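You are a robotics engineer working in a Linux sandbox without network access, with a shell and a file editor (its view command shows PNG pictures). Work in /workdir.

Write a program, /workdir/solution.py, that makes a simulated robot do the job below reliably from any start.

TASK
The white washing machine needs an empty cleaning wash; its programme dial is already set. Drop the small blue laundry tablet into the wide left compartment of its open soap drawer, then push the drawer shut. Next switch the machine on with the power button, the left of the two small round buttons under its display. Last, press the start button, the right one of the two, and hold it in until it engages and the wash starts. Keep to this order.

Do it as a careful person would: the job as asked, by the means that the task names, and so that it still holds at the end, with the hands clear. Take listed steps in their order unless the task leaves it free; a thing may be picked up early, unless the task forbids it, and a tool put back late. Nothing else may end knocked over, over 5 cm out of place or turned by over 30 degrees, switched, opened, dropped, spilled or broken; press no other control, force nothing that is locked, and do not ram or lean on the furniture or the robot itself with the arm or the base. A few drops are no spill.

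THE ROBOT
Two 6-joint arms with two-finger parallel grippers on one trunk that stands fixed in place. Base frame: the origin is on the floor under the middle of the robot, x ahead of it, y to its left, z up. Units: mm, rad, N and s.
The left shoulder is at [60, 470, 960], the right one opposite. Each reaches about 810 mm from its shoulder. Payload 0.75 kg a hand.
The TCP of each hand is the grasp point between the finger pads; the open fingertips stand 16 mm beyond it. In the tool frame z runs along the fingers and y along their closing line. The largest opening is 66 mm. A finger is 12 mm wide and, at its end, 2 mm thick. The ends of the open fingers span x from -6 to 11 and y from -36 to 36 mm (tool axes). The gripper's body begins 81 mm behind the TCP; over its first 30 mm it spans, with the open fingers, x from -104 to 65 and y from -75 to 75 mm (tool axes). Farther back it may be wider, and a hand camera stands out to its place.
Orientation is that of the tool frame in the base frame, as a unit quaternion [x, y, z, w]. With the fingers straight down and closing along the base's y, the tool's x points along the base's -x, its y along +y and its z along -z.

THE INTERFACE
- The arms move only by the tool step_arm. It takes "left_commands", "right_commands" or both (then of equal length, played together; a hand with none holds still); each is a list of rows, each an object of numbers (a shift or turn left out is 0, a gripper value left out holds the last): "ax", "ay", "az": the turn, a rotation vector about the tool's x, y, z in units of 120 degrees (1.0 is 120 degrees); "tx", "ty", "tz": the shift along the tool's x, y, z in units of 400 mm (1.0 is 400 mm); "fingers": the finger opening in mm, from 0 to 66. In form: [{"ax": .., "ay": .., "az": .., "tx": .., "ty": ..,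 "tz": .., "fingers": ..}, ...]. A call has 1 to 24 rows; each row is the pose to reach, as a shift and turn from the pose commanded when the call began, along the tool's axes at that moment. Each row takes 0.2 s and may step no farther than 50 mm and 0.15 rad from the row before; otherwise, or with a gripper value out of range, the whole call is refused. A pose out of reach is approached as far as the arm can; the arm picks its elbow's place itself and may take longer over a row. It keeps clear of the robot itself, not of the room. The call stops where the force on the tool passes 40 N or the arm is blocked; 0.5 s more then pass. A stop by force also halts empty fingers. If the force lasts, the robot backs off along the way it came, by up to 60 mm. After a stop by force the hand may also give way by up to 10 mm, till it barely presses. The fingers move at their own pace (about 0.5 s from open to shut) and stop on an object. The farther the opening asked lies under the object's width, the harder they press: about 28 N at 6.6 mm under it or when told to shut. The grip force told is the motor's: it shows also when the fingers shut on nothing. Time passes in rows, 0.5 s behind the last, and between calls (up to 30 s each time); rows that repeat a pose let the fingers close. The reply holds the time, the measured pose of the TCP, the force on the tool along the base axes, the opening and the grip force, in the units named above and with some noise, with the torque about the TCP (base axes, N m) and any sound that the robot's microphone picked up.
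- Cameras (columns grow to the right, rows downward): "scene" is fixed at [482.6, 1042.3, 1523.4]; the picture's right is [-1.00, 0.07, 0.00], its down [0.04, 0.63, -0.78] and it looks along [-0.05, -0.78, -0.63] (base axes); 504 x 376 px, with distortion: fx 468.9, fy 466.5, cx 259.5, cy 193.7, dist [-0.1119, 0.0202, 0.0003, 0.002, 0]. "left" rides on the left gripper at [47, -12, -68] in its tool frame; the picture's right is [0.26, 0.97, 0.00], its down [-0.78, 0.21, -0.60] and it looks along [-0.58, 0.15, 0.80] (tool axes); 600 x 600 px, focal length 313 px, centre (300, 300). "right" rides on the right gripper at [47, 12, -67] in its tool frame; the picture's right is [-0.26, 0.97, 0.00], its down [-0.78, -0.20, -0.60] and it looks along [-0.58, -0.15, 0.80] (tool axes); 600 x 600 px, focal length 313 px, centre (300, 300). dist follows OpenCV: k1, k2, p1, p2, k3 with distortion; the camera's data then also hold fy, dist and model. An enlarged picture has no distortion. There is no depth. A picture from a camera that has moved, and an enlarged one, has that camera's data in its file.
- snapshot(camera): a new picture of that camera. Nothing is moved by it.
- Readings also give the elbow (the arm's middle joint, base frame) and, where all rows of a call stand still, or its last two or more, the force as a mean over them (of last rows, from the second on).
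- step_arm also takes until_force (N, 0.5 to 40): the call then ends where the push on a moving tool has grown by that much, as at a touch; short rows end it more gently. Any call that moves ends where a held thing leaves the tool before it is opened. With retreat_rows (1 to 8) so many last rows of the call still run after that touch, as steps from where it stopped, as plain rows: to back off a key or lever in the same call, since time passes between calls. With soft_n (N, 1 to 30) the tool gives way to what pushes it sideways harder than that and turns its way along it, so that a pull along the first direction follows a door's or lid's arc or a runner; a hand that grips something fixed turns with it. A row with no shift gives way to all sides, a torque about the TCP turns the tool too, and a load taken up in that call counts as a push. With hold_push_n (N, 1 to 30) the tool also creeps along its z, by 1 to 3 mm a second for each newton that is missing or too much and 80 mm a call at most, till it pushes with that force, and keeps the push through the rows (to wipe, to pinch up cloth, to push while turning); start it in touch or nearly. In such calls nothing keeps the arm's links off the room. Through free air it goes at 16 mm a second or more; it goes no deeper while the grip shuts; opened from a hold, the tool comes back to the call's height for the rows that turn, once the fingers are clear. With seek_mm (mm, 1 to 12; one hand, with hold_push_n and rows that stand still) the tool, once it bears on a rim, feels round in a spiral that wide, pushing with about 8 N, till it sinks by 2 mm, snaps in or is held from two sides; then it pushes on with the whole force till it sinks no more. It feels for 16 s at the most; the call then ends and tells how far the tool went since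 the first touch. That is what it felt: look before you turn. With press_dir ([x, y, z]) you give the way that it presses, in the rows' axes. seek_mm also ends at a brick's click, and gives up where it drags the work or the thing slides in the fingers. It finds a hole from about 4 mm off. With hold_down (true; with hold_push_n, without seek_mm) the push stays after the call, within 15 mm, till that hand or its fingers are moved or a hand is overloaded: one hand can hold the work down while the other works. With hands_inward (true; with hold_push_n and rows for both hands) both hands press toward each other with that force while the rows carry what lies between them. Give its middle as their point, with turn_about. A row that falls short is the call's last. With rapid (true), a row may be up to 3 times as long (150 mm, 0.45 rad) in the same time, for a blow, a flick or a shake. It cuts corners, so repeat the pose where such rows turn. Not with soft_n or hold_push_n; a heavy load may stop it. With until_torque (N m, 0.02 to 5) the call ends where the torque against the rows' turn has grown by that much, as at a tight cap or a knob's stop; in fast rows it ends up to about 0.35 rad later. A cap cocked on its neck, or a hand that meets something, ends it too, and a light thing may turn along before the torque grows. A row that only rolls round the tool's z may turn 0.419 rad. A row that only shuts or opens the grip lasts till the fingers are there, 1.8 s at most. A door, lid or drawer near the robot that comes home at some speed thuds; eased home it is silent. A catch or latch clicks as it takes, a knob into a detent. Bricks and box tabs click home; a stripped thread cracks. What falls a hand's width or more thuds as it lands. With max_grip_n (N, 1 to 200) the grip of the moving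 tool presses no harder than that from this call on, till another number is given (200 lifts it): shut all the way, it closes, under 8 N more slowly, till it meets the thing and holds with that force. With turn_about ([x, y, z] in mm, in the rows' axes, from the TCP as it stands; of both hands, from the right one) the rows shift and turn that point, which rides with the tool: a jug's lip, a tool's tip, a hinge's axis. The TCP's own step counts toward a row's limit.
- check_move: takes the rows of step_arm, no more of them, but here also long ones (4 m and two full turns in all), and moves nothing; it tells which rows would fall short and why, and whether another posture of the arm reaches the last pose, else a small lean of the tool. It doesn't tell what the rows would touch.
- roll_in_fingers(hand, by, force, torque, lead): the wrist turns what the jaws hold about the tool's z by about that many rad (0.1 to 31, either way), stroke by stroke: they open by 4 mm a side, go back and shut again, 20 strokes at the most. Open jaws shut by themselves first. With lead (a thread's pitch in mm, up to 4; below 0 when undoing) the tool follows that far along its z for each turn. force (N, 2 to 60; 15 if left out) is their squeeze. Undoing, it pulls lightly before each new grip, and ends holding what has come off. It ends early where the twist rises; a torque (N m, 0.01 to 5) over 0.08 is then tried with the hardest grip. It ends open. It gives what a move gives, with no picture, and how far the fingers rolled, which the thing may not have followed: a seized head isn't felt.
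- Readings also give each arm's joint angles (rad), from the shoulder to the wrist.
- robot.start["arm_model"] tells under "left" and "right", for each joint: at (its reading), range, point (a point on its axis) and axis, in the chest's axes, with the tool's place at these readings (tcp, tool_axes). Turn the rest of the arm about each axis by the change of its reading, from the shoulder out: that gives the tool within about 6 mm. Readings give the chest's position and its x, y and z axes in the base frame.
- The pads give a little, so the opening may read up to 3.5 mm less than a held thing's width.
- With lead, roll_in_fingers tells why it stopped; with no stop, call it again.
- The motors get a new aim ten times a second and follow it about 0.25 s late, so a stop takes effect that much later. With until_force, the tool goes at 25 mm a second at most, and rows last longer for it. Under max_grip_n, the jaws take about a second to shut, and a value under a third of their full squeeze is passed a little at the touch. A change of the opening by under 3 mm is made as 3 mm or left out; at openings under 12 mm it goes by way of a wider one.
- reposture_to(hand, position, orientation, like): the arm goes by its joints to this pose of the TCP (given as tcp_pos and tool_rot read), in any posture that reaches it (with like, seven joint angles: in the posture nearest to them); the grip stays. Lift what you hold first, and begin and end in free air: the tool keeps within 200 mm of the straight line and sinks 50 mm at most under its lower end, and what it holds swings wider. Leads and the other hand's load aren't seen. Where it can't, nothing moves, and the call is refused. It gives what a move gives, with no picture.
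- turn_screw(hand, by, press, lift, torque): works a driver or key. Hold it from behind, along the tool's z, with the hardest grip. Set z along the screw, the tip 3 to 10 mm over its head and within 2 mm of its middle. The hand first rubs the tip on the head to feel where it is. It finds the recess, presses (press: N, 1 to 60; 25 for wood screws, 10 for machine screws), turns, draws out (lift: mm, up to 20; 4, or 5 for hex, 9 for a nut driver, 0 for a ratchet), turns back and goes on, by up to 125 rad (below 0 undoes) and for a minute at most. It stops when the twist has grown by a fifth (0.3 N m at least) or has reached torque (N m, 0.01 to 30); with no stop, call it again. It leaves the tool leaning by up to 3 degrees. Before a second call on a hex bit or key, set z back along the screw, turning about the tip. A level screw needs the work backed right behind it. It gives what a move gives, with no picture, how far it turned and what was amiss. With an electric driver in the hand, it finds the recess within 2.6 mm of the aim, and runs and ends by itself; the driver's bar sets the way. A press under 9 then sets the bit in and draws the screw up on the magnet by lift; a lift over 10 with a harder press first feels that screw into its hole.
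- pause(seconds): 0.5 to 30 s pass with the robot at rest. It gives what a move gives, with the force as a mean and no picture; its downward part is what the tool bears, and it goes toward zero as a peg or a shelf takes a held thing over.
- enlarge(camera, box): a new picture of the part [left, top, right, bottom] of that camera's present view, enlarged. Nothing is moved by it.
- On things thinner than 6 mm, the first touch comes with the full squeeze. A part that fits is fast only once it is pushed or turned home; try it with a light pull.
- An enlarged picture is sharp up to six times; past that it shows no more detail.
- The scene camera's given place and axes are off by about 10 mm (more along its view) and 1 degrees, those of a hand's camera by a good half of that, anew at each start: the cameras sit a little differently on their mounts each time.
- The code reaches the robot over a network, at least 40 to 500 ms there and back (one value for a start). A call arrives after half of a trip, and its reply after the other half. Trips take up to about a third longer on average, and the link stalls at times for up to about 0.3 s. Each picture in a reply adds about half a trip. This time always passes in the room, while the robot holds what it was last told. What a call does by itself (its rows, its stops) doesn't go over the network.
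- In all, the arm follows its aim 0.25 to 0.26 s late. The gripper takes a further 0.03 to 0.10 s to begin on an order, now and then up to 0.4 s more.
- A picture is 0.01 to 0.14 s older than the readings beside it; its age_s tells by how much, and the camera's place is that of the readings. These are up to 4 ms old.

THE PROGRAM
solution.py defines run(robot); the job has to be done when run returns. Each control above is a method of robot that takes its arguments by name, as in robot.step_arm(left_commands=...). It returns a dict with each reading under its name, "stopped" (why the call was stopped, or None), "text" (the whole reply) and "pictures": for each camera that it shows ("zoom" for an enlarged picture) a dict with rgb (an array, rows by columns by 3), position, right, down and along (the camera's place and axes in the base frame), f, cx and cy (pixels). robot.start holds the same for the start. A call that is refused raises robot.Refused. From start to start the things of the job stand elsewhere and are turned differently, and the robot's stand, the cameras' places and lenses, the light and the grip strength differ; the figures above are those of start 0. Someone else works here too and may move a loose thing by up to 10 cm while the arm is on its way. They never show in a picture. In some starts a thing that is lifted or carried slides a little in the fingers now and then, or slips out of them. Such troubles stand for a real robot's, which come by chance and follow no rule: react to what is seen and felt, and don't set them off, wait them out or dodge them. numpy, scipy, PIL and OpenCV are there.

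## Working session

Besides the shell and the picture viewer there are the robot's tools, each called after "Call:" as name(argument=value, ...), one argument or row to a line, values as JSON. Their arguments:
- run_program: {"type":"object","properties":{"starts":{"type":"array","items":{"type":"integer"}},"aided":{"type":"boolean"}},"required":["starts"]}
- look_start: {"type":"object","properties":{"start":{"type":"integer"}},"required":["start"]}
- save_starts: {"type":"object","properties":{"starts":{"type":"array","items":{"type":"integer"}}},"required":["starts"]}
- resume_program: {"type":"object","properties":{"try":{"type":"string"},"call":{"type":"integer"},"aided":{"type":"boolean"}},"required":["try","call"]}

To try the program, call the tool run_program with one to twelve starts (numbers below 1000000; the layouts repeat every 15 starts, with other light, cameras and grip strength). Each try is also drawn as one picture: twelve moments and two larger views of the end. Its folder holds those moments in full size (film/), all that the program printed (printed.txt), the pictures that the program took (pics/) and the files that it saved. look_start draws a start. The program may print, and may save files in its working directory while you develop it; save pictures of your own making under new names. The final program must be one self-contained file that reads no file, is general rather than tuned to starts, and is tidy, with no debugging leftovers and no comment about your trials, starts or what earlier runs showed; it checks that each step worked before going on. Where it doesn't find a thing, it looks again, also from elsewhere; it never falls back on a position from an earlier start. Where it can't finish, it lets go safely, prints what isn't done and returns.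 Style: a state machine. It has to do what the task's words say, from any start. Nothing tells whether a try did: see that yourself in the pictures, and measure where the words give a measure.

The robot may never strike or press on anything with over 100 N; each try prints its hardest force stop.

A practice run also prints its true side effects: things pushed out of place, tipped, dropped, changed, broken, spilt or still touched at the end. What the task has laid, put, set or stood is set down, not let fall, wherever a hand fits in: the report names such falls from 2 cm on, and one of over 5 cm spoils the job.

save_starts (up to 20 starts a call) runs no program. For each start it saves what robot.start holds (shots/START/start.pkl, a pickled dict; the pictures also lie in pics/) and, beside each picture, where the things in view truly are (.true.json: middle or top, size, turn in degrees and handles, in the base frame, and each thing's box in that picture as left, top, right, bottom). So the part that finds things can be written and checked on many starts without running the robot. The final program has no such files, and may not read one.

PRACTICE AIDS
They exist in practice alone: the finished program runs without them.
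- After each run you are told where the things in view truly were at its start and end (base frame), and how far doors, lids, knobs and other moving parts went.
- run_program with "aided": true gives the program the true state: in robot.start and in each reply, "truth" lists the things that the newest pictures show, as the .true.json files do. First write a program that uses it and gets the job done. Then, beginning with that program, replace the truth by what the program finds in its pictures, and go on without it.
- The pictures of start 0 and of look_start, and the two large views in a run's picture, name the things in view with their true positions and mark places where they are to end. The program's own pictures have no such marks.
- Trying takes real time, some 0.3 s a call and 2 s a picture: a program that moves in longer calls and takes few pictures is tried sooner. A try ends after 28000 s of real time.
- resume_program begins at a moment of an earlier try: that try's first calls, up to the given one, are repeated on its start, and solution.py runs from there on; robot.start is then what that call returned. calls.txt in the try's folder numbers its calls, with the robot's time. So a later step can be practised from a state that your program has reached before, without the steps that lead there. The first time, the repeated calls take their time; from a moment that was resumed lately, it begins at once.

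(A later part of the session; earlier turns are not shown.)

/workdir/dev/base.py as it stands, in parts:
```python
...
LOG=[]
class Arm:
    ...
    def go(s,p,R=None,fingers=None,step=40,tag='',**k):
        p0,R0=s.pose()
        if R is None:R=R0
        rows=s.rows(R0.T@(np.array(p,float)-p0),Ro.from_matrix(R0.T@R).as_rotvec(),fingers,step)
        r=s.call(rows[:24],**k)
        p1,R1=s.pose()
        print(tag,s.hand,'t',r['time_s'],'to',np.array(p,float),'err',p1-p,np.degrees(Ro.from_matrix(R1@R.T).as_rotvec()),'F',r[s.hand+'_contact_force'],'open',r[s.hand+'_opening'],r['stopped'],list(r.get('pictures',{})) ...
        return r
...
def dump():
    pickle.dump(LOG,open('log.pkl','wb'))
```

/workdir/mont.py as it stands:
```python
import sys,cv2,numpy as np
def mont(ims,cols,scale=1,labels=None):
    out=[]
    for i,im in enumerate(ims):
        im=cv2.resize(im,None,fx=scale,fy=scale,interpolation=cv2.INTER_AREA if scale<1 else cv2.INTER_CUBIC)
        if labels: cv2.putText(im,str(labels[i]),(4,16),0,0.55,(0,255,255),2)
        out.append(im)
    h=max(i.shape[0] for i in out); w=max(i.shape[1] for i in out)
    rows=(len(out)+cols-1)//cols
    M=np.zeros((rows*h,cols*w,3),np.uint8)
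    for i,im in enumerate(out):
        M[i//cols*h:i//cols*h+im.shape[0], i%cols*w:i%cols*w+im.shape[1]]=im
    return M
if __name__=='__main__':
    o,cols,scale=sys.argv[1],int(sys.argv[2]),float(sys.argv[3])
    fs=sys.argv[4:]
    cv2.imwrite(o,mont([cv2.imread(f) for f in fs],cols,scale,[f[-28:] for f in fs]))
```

View /workdir/tmp/m.png

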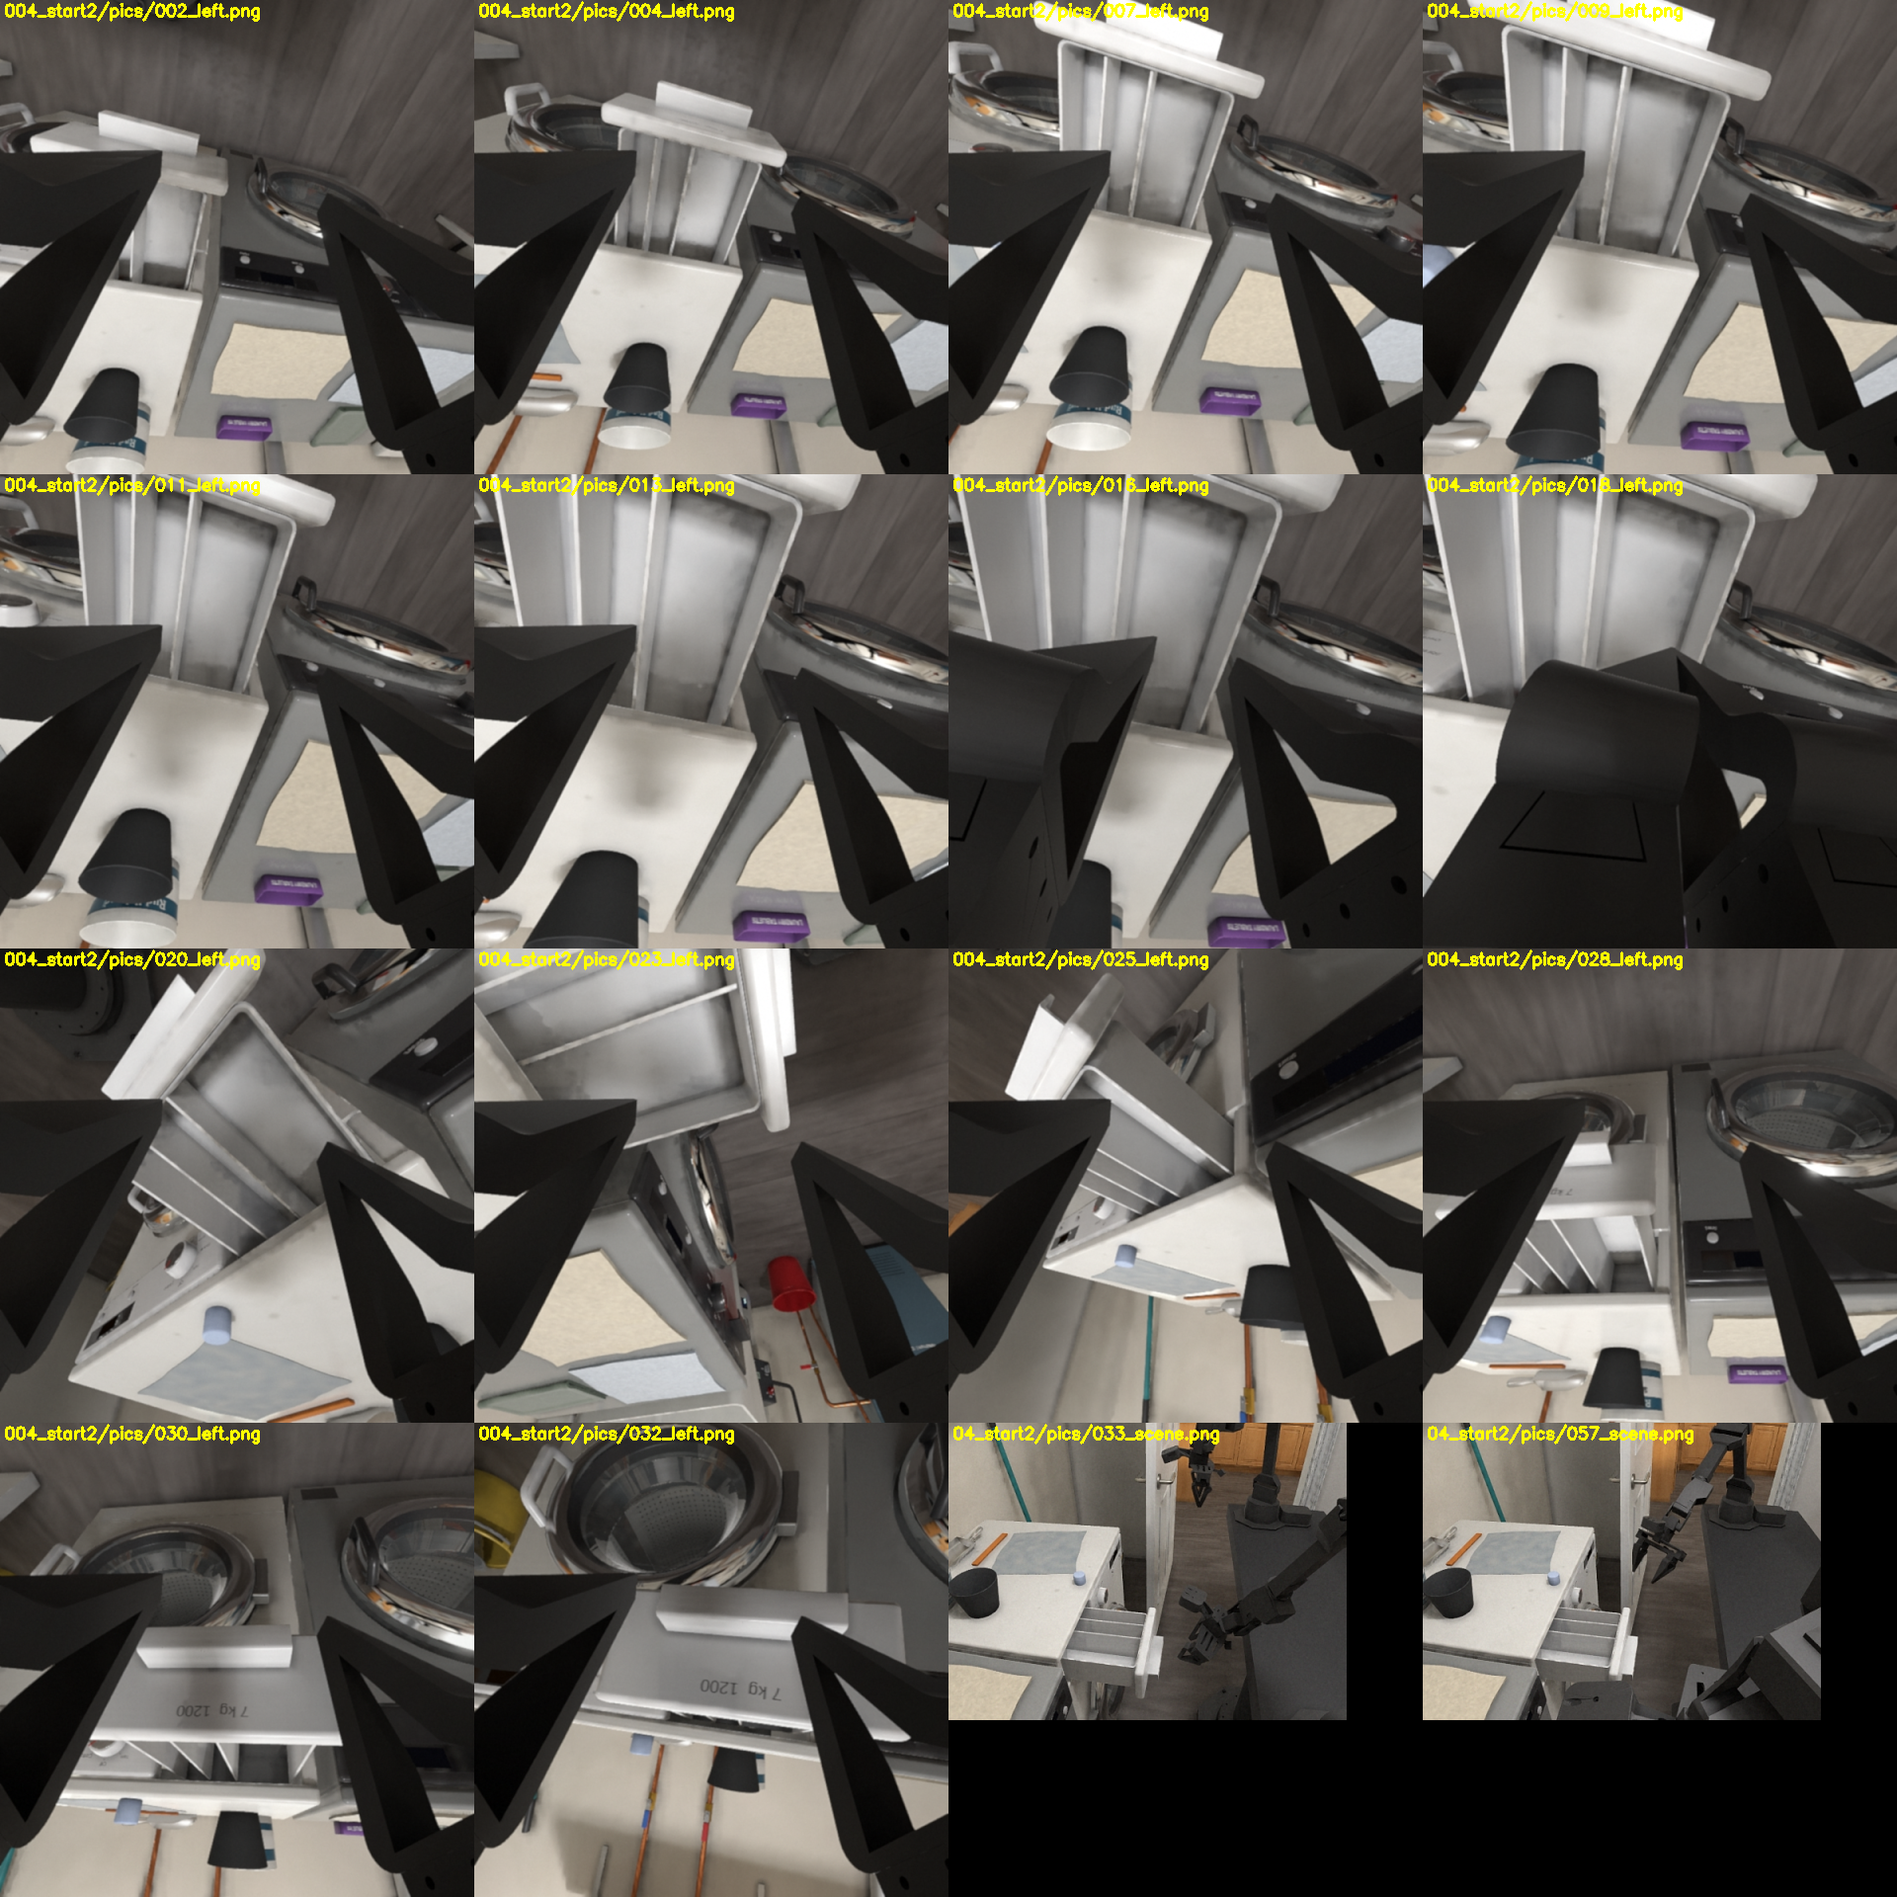

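View /workdir/tmp/m2.png

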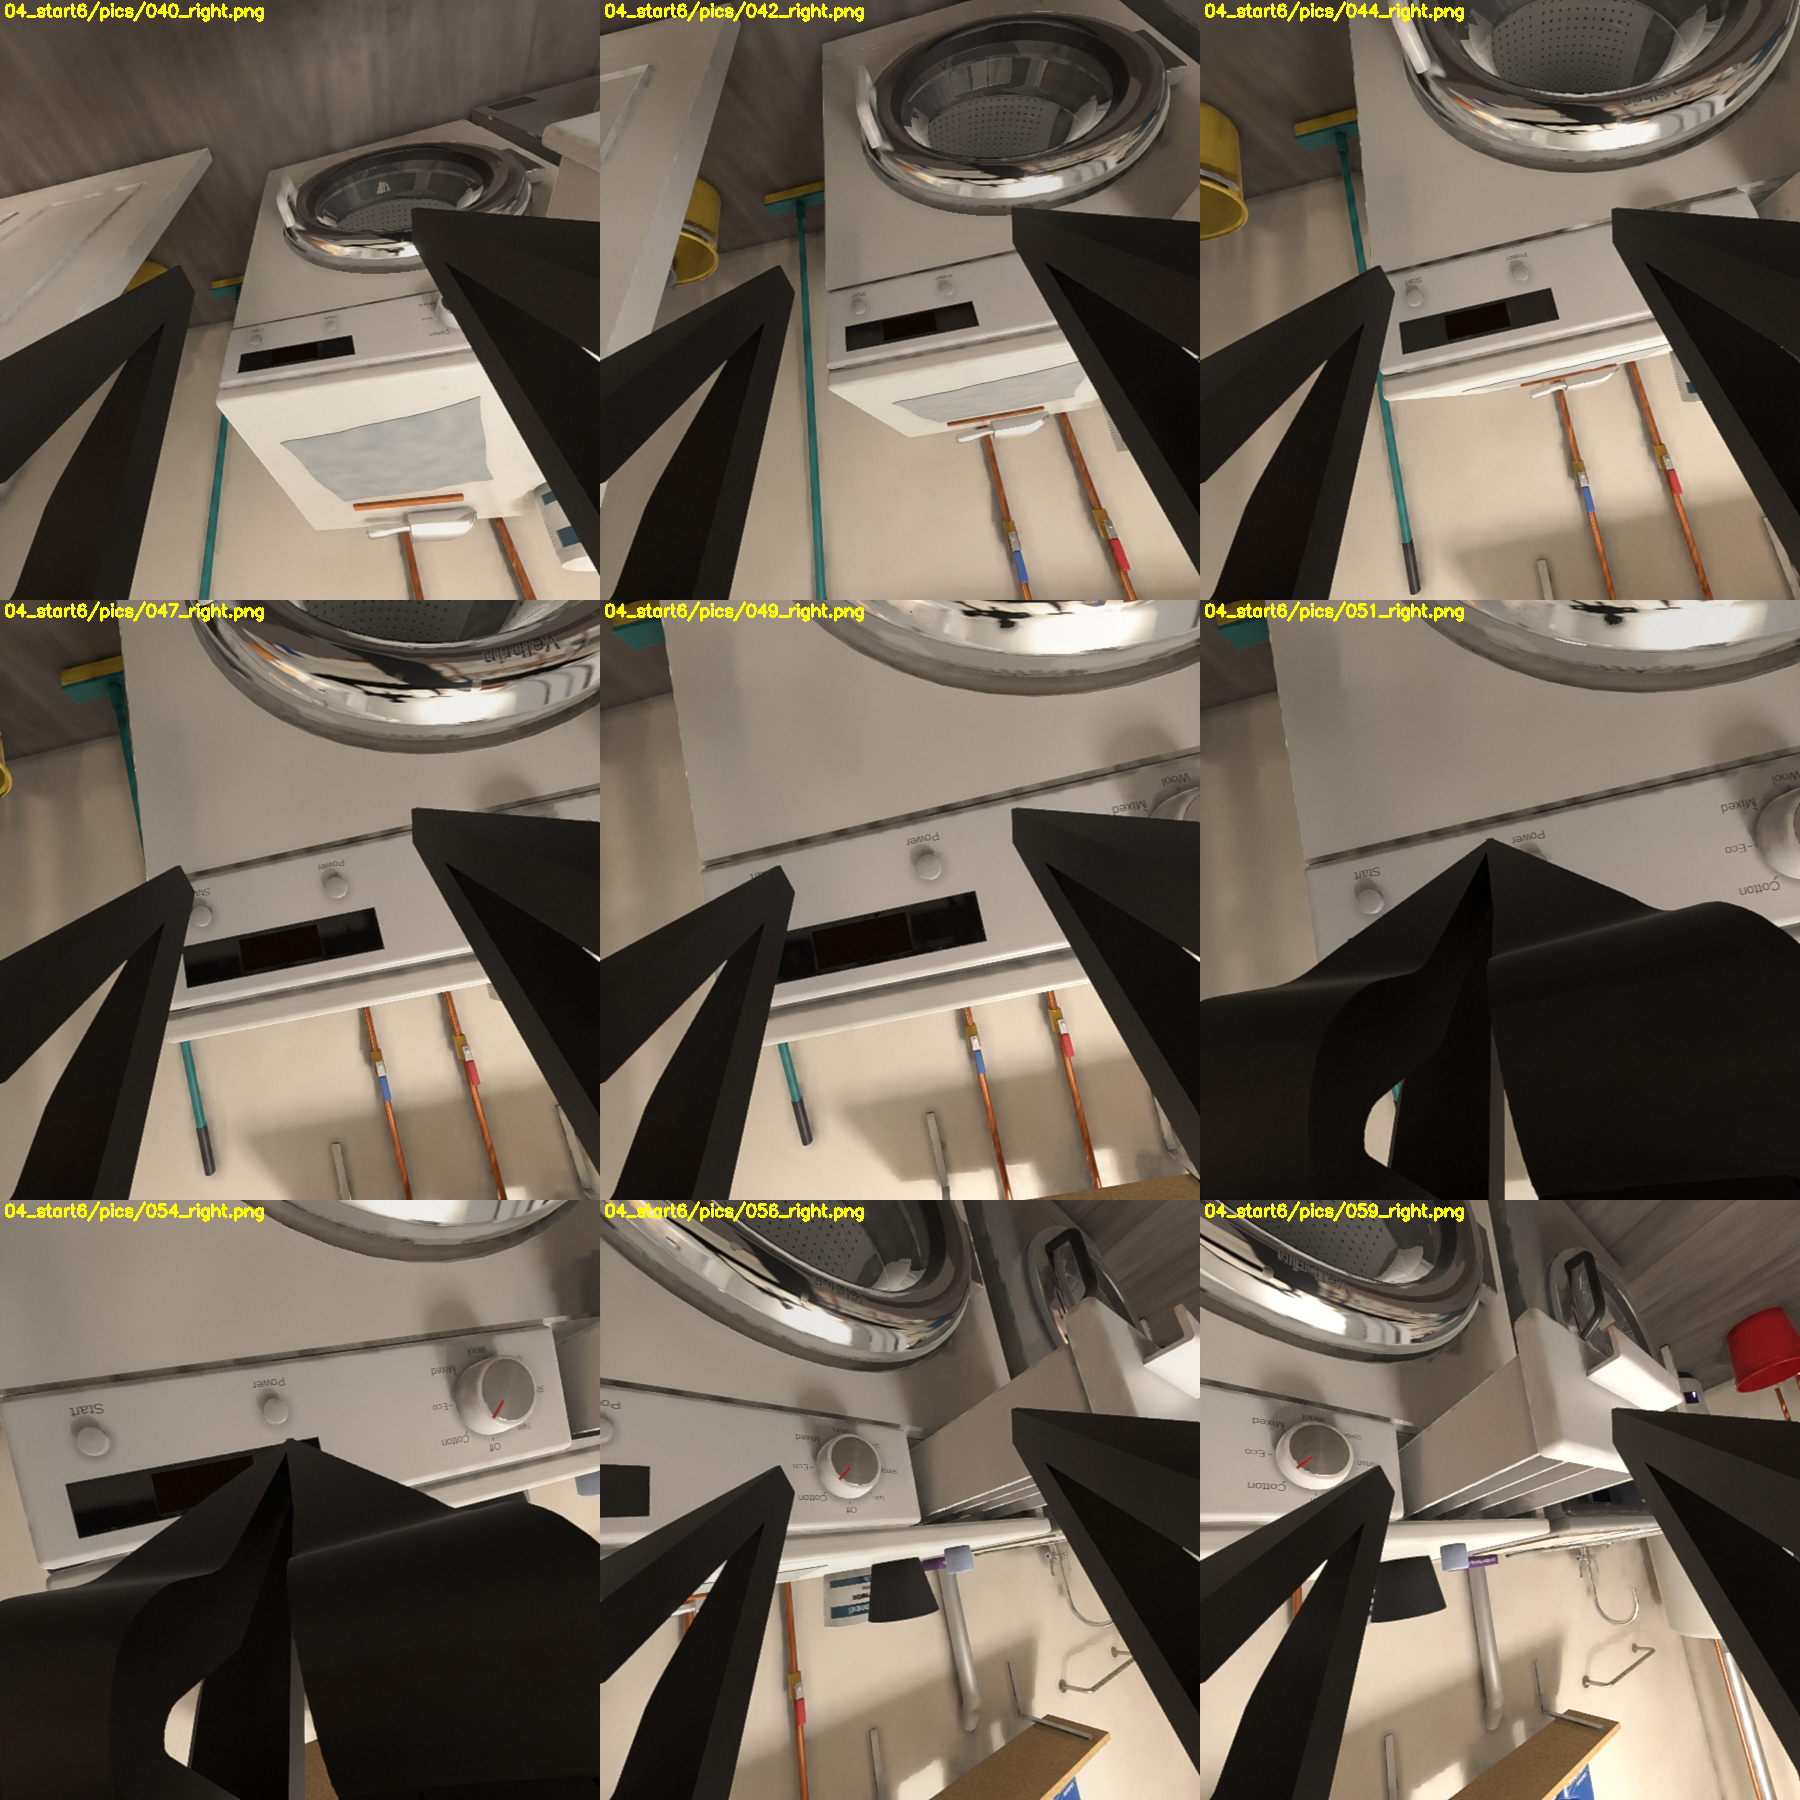

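```bash
cd /workdir; cat > dev/util.py <<'E'
import pickle,numpy as np,cv2,sys
sys.path.insert(0,'/workdir')
from mont import mont
from scipy.spatial.transform import Rotation as Ro
from scipy.optimize import least_squares
np.set_printoptions(precision=1,suppress=True,linewidth=200)
def snaps(run):
    L=pickle.load(open(f'/workdir/runs/{run}/log.pkl','rb'))
    out=[]
    for k,h,cam,_,r in L:
        if k=='snap':
            c=cam or h
            out.append(dict(cam=c,pic=r['pictures'][c],r=r,truth={t['name']:t for t in r.get('truth',[])}))
    return out
def camR(p):
    R=np.array([p['right'],p['down'],p['along']]).T
    u,s,v=np.linalg.svd(R);return u@v
def proj(C,R,P,f=313.2,c=(300,300)):
    q=(np.asarray(P,float)-C)@R
    return q[...,:2]/q[...,2:]*f+np.array(c)
E
cat > dev/a1.py <<'E'
from util import *
for run in ('004_start6',):
  for i,s in enumerate(snaps(run)):
    print(i,s['cam'],{k:v.get('box') for k,v in s['truth'].items() if 'box' in v})
print(s['r'].keys()); print(s['pic']['right'])
E
cd dev; python3 a1.py
```

```text
0 left {}
1 left {}
2 left {}
3 left {}
4 left {}
5 left {}
6 left {}
7 left {}
8 left {}
9 left {}
10 left {}
11 left {}
12 left {}
13 left {}
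14 scene {}
15 right {}
16 right {}
17 right {}
18 right {}
19 right {}
20 right {}
21 right {}
22 right {}
23 right {}
24 scene {}
dict_keys(['stopped', 'text', 'taken', 'truth', 'pictures'])
[-1.   0.2  0. ]
```

```bash
cd /workdir/dev; python3 - <<'E'
from util import *
S=snaps('004_start6')
for t in S[18]['r']['truth']: print(t)
print(S[18]['r']['text'],S[18]['r']['taken'],repr(S[18]['pic']['right'].tolist()),S[18]['pic']['position'].tolist())
E
ls ../runs/004_start6/pics | head -20; cat ../runs/004_start6/pics/047_right.json
```

```text
{'name': 'laundry tablet', 'centre': [633.0, 131.0, 865.0], 'size': [32.0, 32.0, 30.0], 'yaw': -38.0, 'tilt': 0, 'foot_top_z': [850.0, 880.0]}
{'name': 'washer soap drawer inside', 'top': [510.0, 199.0, 741.0], 'size': [80.0, 150.0], 'yaw': -90.0}
{'name': 'washer soap drawer', 'centre': [487.0, 156.0, 770.0], 'handles': [[382.0, 160.0, 751.0]], 'moves': 'slides', 'axis': [-1.0, 0.0, 0.0], 'now': 180.0, 'shut_open': [0.0, 200.0]}
{'name': 'washer power button', 'centre': [584.0, -180.0, 760.0], 'handles': [[582.0, -180.0, 760.0]], 'moves': 'slides', 'axis': [1.0, 0.0, 0.0], 'now': -0.0, 'shut_open': [0.0, 2.0]}
{'name': 'washer start button', 'centre': [584.0, -285.0, 760.0], 'handles': [[582.0, -285.0, 760.0]], 'moves': 'slides', 'axis': [1.0, 0.0, 0.0], 'now': -0.0, 'shut_open': [0.0, 2.0]}
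{'name': 'washer program dial', 'centre': [576.0, -25.0, 776.0], 'handles': [[574.0, -25.0, 776.0]], 'moves': 'turns', 'axis': [1.0, 0.0, 0.0], 'pivot': [586.0, -25.0, 776.0], 'now': 45.0, 'shut_open': [0.0, 315.0]}
{'name': 'painter rag', 'centre': [807.0, -131.0, 851.0], 'corners': [[957.0, -233.0, 851.0], [906.0, 22.0, 852.0], [647.0, -26.0, 851.0], [698.0, -281.0, 852.0]], 'top_z': 853.0, 'own_corners': [[647.0, -26.0, 851.0], [698.0, -281.0, 852.0], [957.0, -233.0, 851.0], [906.0, 22.0, 852.0]], 'lies_open': 1.0}
{'name': 'washer door', 'centre': [583.0, -32.0, 442.0], 'handles': [[508.0, -237.0, 442.0]], 'moves': 'turns', 'axis': [0.0, 0.0, -1.0], 'pivot': [574.0, 206.0, 442.0], 'now': 0.0, 'shut_open': [0.0, 130.0]}
{'name': 'utility room door lever', 'centre': [495.0, -585.0, 950.0], 'handles': [[565.0, -620.0, 950.0]], 'moves': 'turns', 'axis': [1.0, -0.03, 0.0], 'pivot': [517.0, -554.0, 950.0], 'now': -0.0, 'shut_open': [0.0, 40.0]}
taken  [0.1708, 0.9692, 0.1771] [362.2, -210.6, 809.3]
000_left.json
000_left.png
000_right.json
000_right.png
000_scene.json
000_scene.png
002_left.json
002_left.png
004_left.json
004_left.png
007_left.json
007_left.png
009_left.json
009_left.png
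011_left.json
011_left.png
014_left.json
014_left.png
016_left.json
016_left.png
{"position": [362.2, -210.6, 809.3], "right": [0.1708, 0.9692, 0.1771], "down": [0.1391, -0.2016, 0.9695], "along": [0.9754, -0.141, -0.1693], "f": 313.2, "cx": 300.0, "cy": 300.0, "age_s": 0.045}
```

```bash
cd /workdir/dev; cat > grid.py <<'E'
from util import *
def grid(rgb,k=1.6,box=(0,0,600,600)):
    im=cv2.resize(rgb[box[1]:box[3],box[0]:box[2],::-1],None,fx=k,fy=k,interpolation=cv2.INTER_CUBIC).copy()
    for x in range(box[0],box[2],50):
        for y in range(box[1],box[3],50):
            p=(int((x-box[0]+.5)*k),int((y-box[1]+.5)*k));cv2.drawMarker(im,p,(0,255,0),cv2.MARKER_CROSS,7)
            if x%100==0 and y%100==0:cv2.putText(im,f'{x},{y}',(p[0]+3,p[1]+12),0,0.38,(0,200,255),1)
    return im
if __name__=='__main__':
    S=snaps(sys.argv[1]);idx=list(map(int,sys.argv[2:]))
    cv2.imwrite('/workdir/tmp/m.png',mont([grid(S[i]['pic']['rgb']) for i in idx],2,1,idx))
E
python3 grid.py 004_start6 1 3 8 11
```

```text
(no output)
```

View /workdir/tmp/m.png

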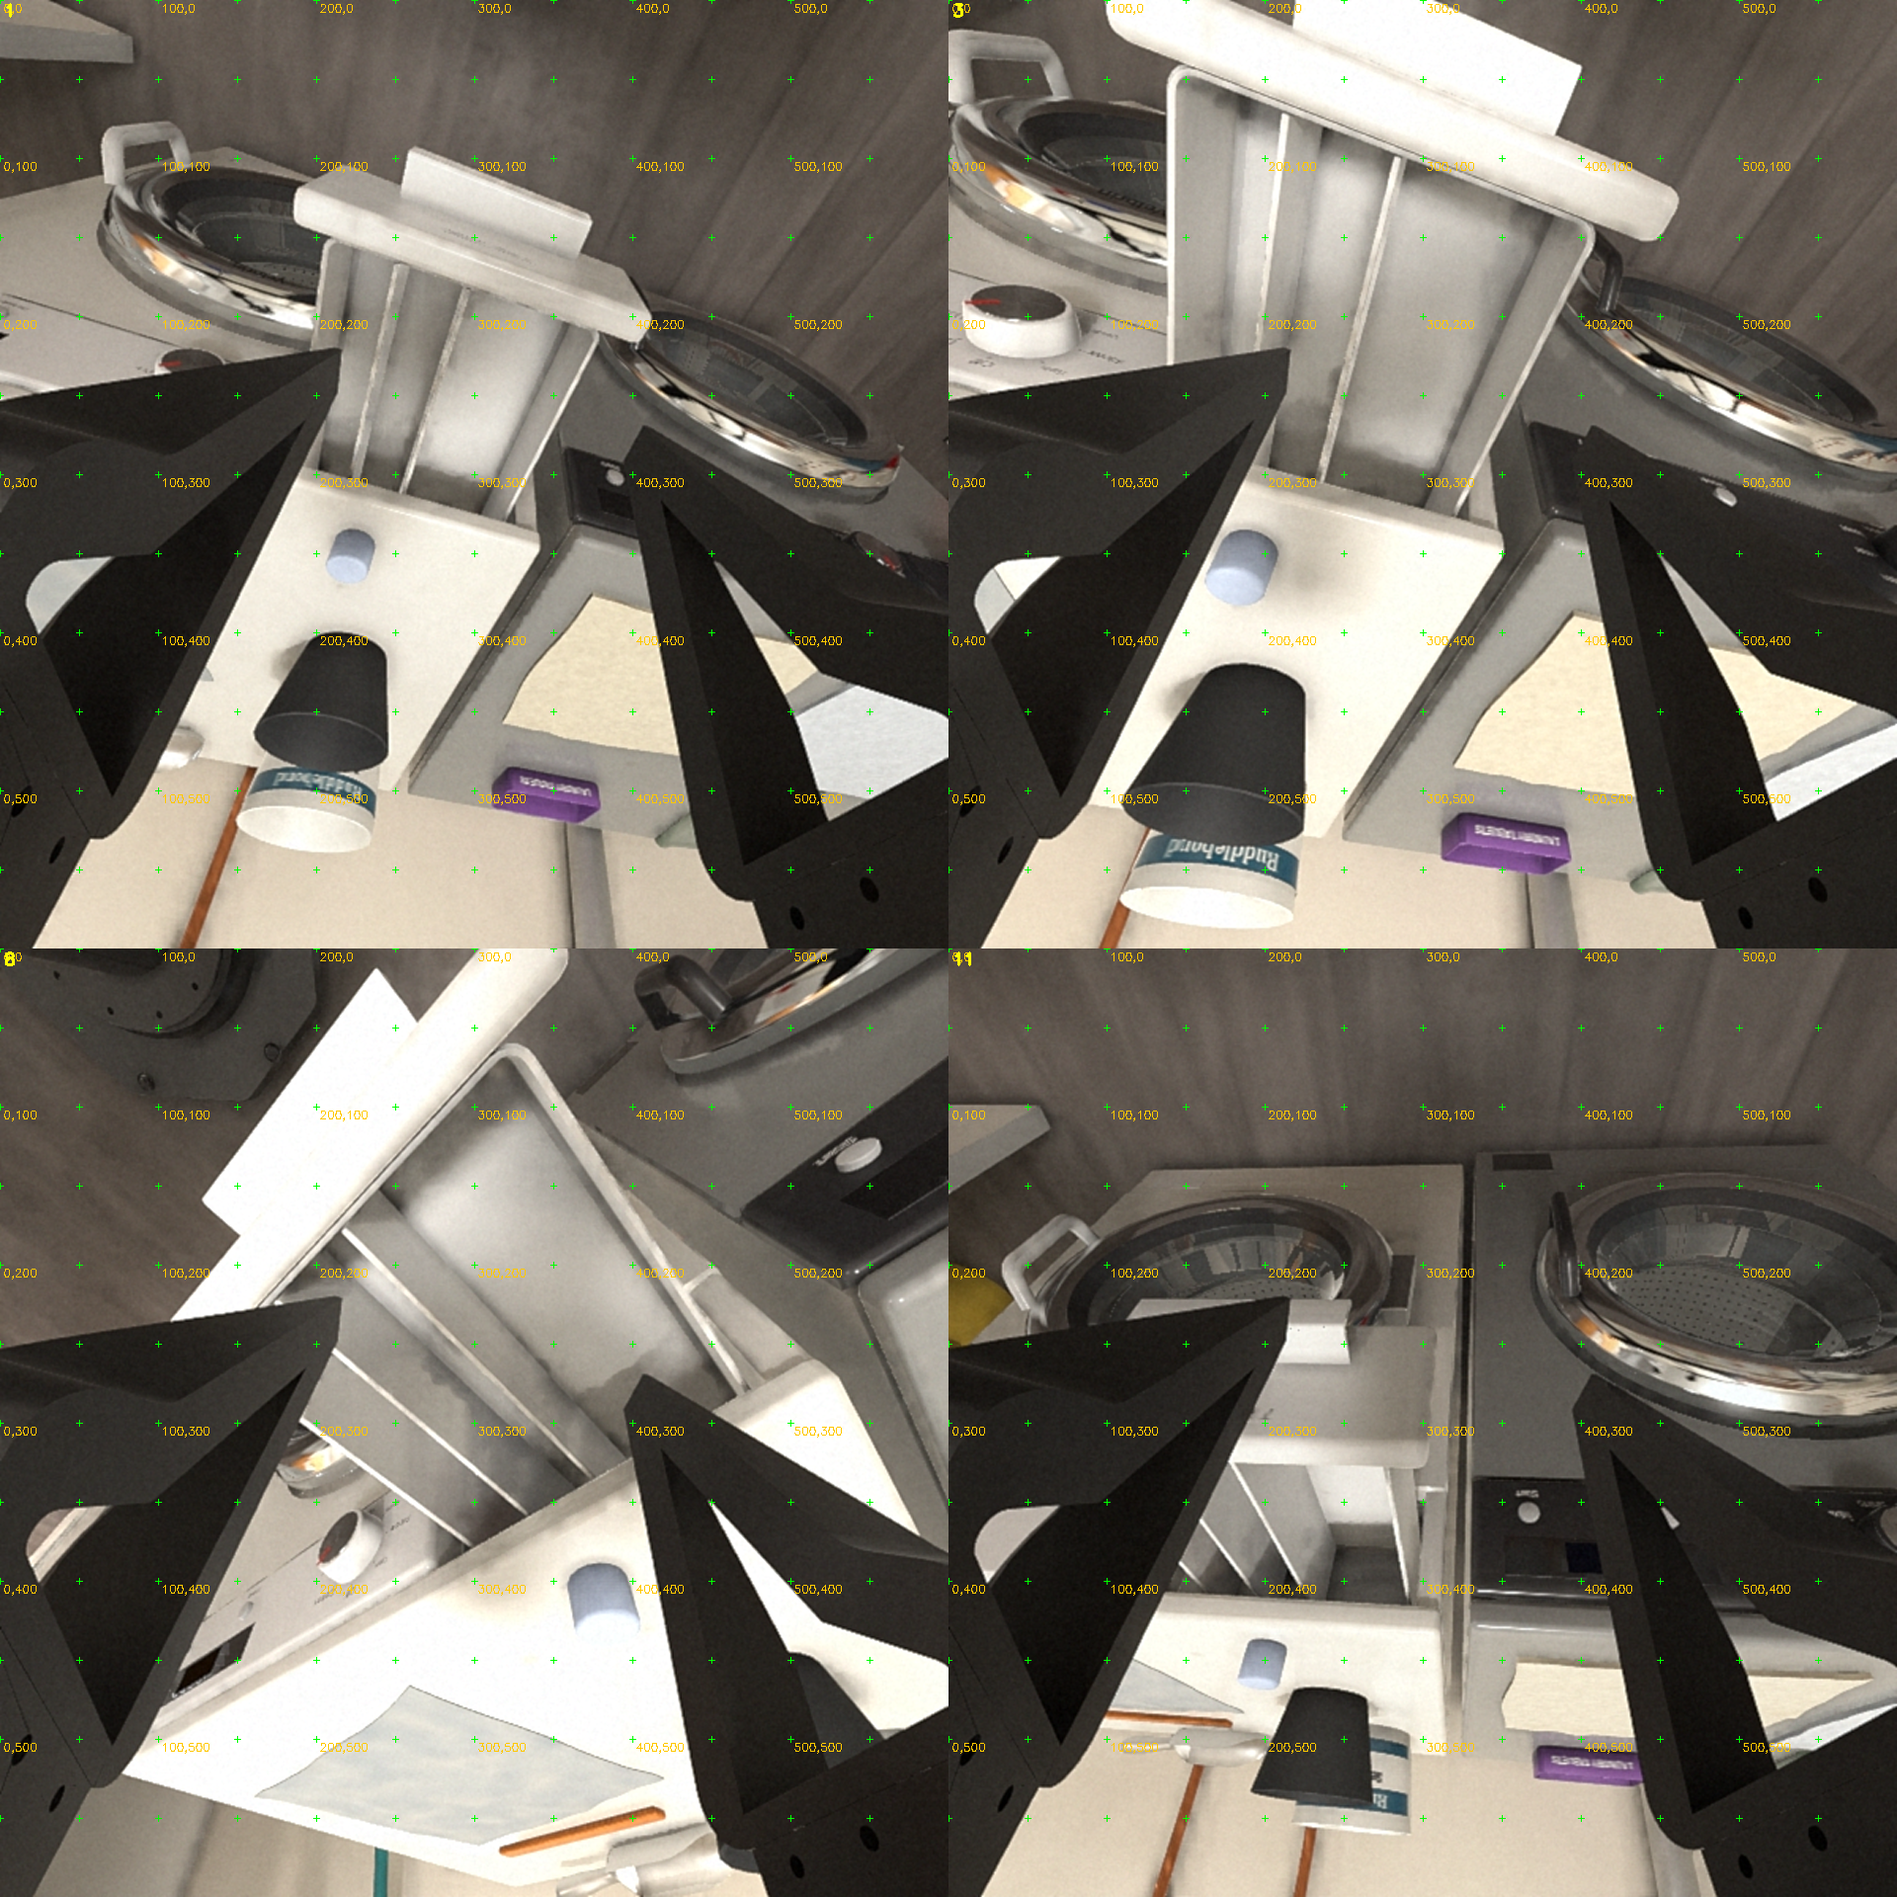

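```bash
cd /workdir/dev; cat > ba.py <<'E'
from util import *
S=snaps('004_start6');O=np.array([586,-25,0.])
def m(ox,oy,d):return {k:((v[0]-ox)/1.6-.5,(v[1]-oy)/1.6-.5) for k,v in d.items()}
obs={1:m(0,0,dict(tab=(355,562),dst=(623,482),hm=(416,149),hp=(599,217),prm=(298,222),prp=(648,348),pfp=(661,322),pfm=(298,197),tm=(329,238),tp=(610,334),d1=(403,268),d2=(473,291),wfp=(546,545),wbp=(410,800),wlm=(228,150),dial=(190,370))),
3:m(960,0,dict(tab=(1257,574),hp=(1601,68),prm=(1120,28),prp=(1682,248),pfp=(1702,198),tm=(1182,62),tp=(1620,226),d1=(1300,116),d2=(1415,160),wfp=(1522,545),wbp=(1360,848),dial=(1030,307),dpw=(1746,502))),
8:m(0,960,dict(tab=(610,1618),hm=(205,1214),hp=(381,980),tp=(517,1050),d2=(347,1245),d1=(280,1320),wfp=(835,1380),dial=(342,1555),dst=(868,1168),pw=(250,1628),dlp=(257,1645),dhp=(250,1678))),
11:m(960,960,dict(tab=(1278,1684),dst=(1547,1531),hp=(1364,1352),pfp=(1447,1462),prp=(1443,1484),wfp=(1457,1632),wbp=(1462,1776),wlm=(1166,1186),wlp=(1482,1178))),
15:dict(st=(256,340),pw=(331,326),dlm=(241,354),dlp=(352,335),dhp=(355,354),dhm=(237,374),wlm=(269,172),wlp=(472,119),wfm=(216,403),wbm=(317,530)),
16:dict(st=(259,305),pw=(346,287),dlm=(245,326),dlp=(374,302),dhp=(379,325),dhm=(246,350),wlm=(222,45),wfm=(229,388),wbm=(308,437)),
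17:dict(st=(215,298),pw=(320,271),dlm=(199,323),dlp=(353,289),dhp=(359,319),dhm=(202,355),wfm=(187,401)),
18:dict(st=(201,316),pw=(336,286),dlp=(376,308),dhp=(384,349),dhm=(186,388)),
19:dict(pw=(329,267),dlp=(375,291),dhp=(386,341)),
21:dict(st=(92,241),pw=(275,211),dial=(508,187),dlm=(66,284),dhm=(77,338),dlp=(318,237)),
22:dict(dial=(256,261),dlp=(50,266),dhp=(50,316),tab=(358,359),pw=(3,228)),
}
known=dict(tab=np.array([633,131,865.])-O,dst=np.array([562,335,760.])-O,dpw=np.array([562,440,760.])-O,pw=np.array([-4,-155,760.]),st=np.array([-4,-260,760.]))
free=dict(hm=(-200,135,760),hp=(-200,235,760),prm=(-160,85,825),prp=(-160,285,825),pfm=(-180,85,825),pfp=(-180,285,825),tm=(-160,105,800),tp=(-160,265,800),d1=(-155,140,800),d2=(-155,180,800),wfp=(0,300,850),wbp=(580,300,850),wfm=(0,-300,850),wbm=(580,-300,850),wlm=(0,-300,10),wlp=(0,300,10),dial=(-25,0,776),dlm=(0,-280,780),dlp=(0,-130,780),dhm=(0,-280,810),dhp=(0,-130,810))
fk=list(free);vk=list(obs)
def res(x):
    P=dict(known);P.update({k:np.array(free[k])+x[3*i:3*i+3] for i,k in enumerate(fk)});o=3*len(fk);r=[x[:o]/100,(P['dial'][1:]-[0,776])*2]
    for j,v in enumerate(vk):
        d=x[o+6*j:o+6*j+6];p=S[v]['pic'];C=p['position']-O+d[:3];R=Ro.from_rotvec(np.radians(d[3:])).as_matrix()@camR(p)
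        r+=[d[:3]/10,d[3:]/3]
        for k,u in obs[v].items():r.append((proj(C,R,P[k])-u)/1.0)
    return np.concatenate(r)
s=least_squares(res,np.zeros(3*len(fk)+6*len(vk)),loss='soft_l1');x=s.x
for i,k in enumerate(fk):print(k,np.array(free[k])+x[3*i:3*i+3])
for j,v in enumerate(vk):print(v,x[3*len(fk)+6*j:][:6])
print(np.sort(np.abs(s.fun))[-20:])
E
python3 ba.py
```

```text
hm [-207.2  126.6  769.4]
hp [-206.1  245.3  771.2]
prm [-162.1   81.4  827.2]
prp [-160.6  292.4  823.1]
pfm [-174.7   81.   827.5]
pfp [-177.8  291.6  821.4]
tm [-158.5   97.6  820.2]
tp [-159.6  266.6  821.2]
d1 [-155.9  139.1  819.1]
d2 [-156.2  182.3  817.3]
wfp [  7.9 295.8 832.2]
wbp [487.  302.2 851.7]
wfm [   4.9 -302.   848. ]
wbm [ 561.  -289.6  831.2]
wlm [  -9.3 -296.9   18.9]
wlp [-32.6 302.3  64.2]
dial [-21.4  -0.3 776.2]
dlm [   1.5 -280.2  779.5]
dlp [  -2.8 -131.6  781.8]
dhm [   2.2 -281.5  810.4]
dhp [   1.8 -132.1  811.3]
1 [  0.4 -12.   11.7  -1.2  -0.6   3.4]
3 [ -3.  -10.1  10.4  -1.2  -1.    3. ]
8 [-9.7 -1.4  9.8 -1.6 -1.1  3.1]
11 [-17.8 -10.4  19.1  -2.   -0.6   3.6]
15 [ 4.1 -2.4 -1.2  0.4 -3.3  1.6]
16 [ 4.4 -4.1  5.6  1.9 -2.   4.8]
17 [-4.  14.  -1.3  1.8 -0.8  4.3]
18 [-5.9 20.1 -0.2  1.3  1.3  3.4]
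19 [-9.1 16.4 -0.7  2.2  1.5  4.5]
21 [-13.2  12.5   0.8  -0.    3.2   5.3]
22 [-11.9  15.5   1.    0.9  -1.4   4.2]
[1.6 1.6 1.6 1.6 1.7 1.7 1.7 1.7 1.8 1.8 1.9 1.9 2.  2.1 2.1 2.1 2.9 3.6 4.6 4.6]
```

```bash
cd /workdir; cat > dev/e3.py <<'E'
def zoom(robot,P,h=60):
    p=robot.start['pictures']['scene'];v=np.array(P)-p['position'];u=np.array([v@p['right'],v@p['down']])/(v@p['along'])*p['f']+[p['cx'],p['cy']]
    r=robot.enlarge(camera='scene',box=[int(u[0]-h),int(u[1]-h),int(u[0]+h),int(u[1]+h)]);LOG.append(('snap','left','zoom',None,r))
def run(robot):
    L=Arm(robot,'left');R=Arm(robot,'right')
    p=robot.start['pictures']['scene']
    P=np.array([450,230,1000.])
    v=P-p['position'];v/=np.linalg.norm(v)
    z=np.array([0,0,-1.]);z-=v*(z@v);z/=np.linalg.norm(z)
    y=np.cross(z,v)
    A=np.array([v,y,z]).T
    B=A@Ro.from_euler('z',90,degrees=True).as_matrix()
    if B[0,0]>0:B=A@Ro.from_euler('z',-90,degrees=True).as_matrix()
    L.go(P,B,66);L.go(P,B,66);zoom(robot,P-60*z,75);LOG.append(('pose',None,None,None,L.last))
    L.go(P,A,32);L.go(P,A,32);zoom(robot,P-60*z,75);LOG.append(('pose',None,None,None,L.last))
    L.go(P,A,0);zoom(robot,P-60*z,75);LOG.append(('pose',None,None,None,L.last))
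    dump()
E
cat dev/base.py dev/e3.py > solution.py
```

```text
(no output)
```

Call:
run_program(
  starts=[1],
)

```text
start 1: the program ran to its end; ended at 12 s after 8 calls; force stops 0; side effects: none; picture: runs/005_start1/film.png
truly, at the start (base frame, mm): laundry tablet middle [671.0, 189.0, 865.0], turned 102.0 degrees; washer soap drawer inside top [560.0, 249.0, 741.0], turned -90.0 degrees; washer soap drawer middle [537.0, 206.0, 770.0], slid to 180.0 (shut 0.0, open 200.0); washer power button middle [634.0, -130.0, 760.0], slid to -0.0 (shut 0.0, open 2.0); washer start button middle [634.0, -235.0, 760.0], slid to -0.0 (shut 0.0, open 2.0); washer program dial middle [626.0, 25.0, 776.0], turned to 45.0 degrees (shut 0.0, open 315.0); dryer start button middle [614.0, 385.0, 760.0], slid to -0.0 (shut 0.0, open 2.0)
truly, at the end (base frame, mm): laundry tablet middle [671.0, 189.0, 865.0], turned 102.0 degrees; washer soap drawer inside top [560.0, 249.0, 741.0], turned -90.0 degrees; washer soap drawer middle [537.0, 206.0, 770.0], slid to 180.0 (shut 0.0, open 200.0); washer power button middle [634.0, -130.0, 760.0], slid to -0.0 (shut 0.0, open 2.0); washer start button middle [634.0, -235.0, 760.0], slid to -0.0 (shut 0.0, open 2.0); dryer start button middle [614.0, 385.0, 760.0], slid to -0.0 (shut 0.0, open 2.0); washer program dial middle [626.0, 25.0, 776.0], turned to 45.0 degrees (shut 0.0, open 315.0); rubber mixing bowl middle [853.0, 200.0, 893.0], turned -90.0 degrees
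truly, parts that move: washer soap drawer slides from 0 (shut) to 200 (open) mm: 180 at the start, 180 to 180 on the way, 180 at the end; washer power button slides from 0 (shut) to 2 (open) mm: -0 at the start, -0 to -0 on the way, -0 at the end; washer start button slides from 0 (shut) to 2 (open) mm: -0 at the start, -0 to -0 on the way, -0 at the end; washer program dial turns from 0 (shut) to 315 (open) degrees: 45 at the start, 45 to 45 on the way, 45 at the end; dryer start button slides from 0 (shut) to 2 (open) mm: -0 at the start, -0 to -0 on the way, -0 at the end
 left t 2.0 to [ 450.  230. 1000.] err [-1.7  0.3  2.9] [-0.7  0.2  0.2] F [-17.2, 17.6, -7.5] open 66.0 None []
 left t 3.2 to [ 450.  230. 1000.] err [0.9 0.6 0.6] [ 0.2 -0.1  0.1] F [-19.0, 18.0, -6.3] open 66.0 None []
 left t 7.6 to [ 450.  230. 1000.] err [1.6 0.  0.4] [ 0.2 -0.1 -0.4] F [2.0, -0.6, 3.7] open 31.9 None []
 left t 8.8 to [ 450.  230. 1000.] err [ 0.5 -0.6 -1. ] [ 0.2 -0.3  0.3] F [1.6, -2.1, 3.6] open 31.9 None []
 left t 11.2 to [ 450.  230. 1000.] err [-0.2 -1.3 -3.8] [0.1 0.1 0.1] F [10.4, -10.7, 4.3] open 0.0 None []
```

```bash
cd /workdir/dev; cat > a2.py <<'E'
from util import *
L=pickle.load(open('/workdir/runs/005_start1/log.pkl','rb'))
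ims=[]
for i,e in enumerate(L):
    if e[0]=='snap':
        p=e[4]['pictures']['zoom'];r=L[i+1][4];t=np.array(r['left_tcp_pos']);R=Ro.from_quat(r['left_tool_rot']).as_matrix()
        ax=0 if not ims else 1
        # rectify on the tool plane, 4 px/mm
        u,v=np.meshgrid(np.arange(-120,120,.375),np.arange(-180,40,.375))
        P=t+u[...,None]*R[:,ax]+v[...,None]*R[:,2]
        q=proj(p['position'],camR(p),P,p['f'],(p['cx'],p['cy'])).astype(np.float32)
        im=cv2.remap(p['rgb'][...,::-1],q[...,0],q[...,1],cv2.INTER_CUBIC)
        im=(255*(im/255.)**0.55).astype(np.uint8)
        for a in range(-120,120,20):
            for b in range(-180,40,20):
                cv2.drawMarker(im,(int((a+120)/.375),int((b+180)/.375)),(0,0,255) if a==b==0 else (0,255,0),cv2.MARKER_CROSS,7)
        ims.append(im)
cv2.imwrite('/workdir/tmp/m.png',mont(ims,3,1))
E
python3 a2.py
```

```text
(no output)
```

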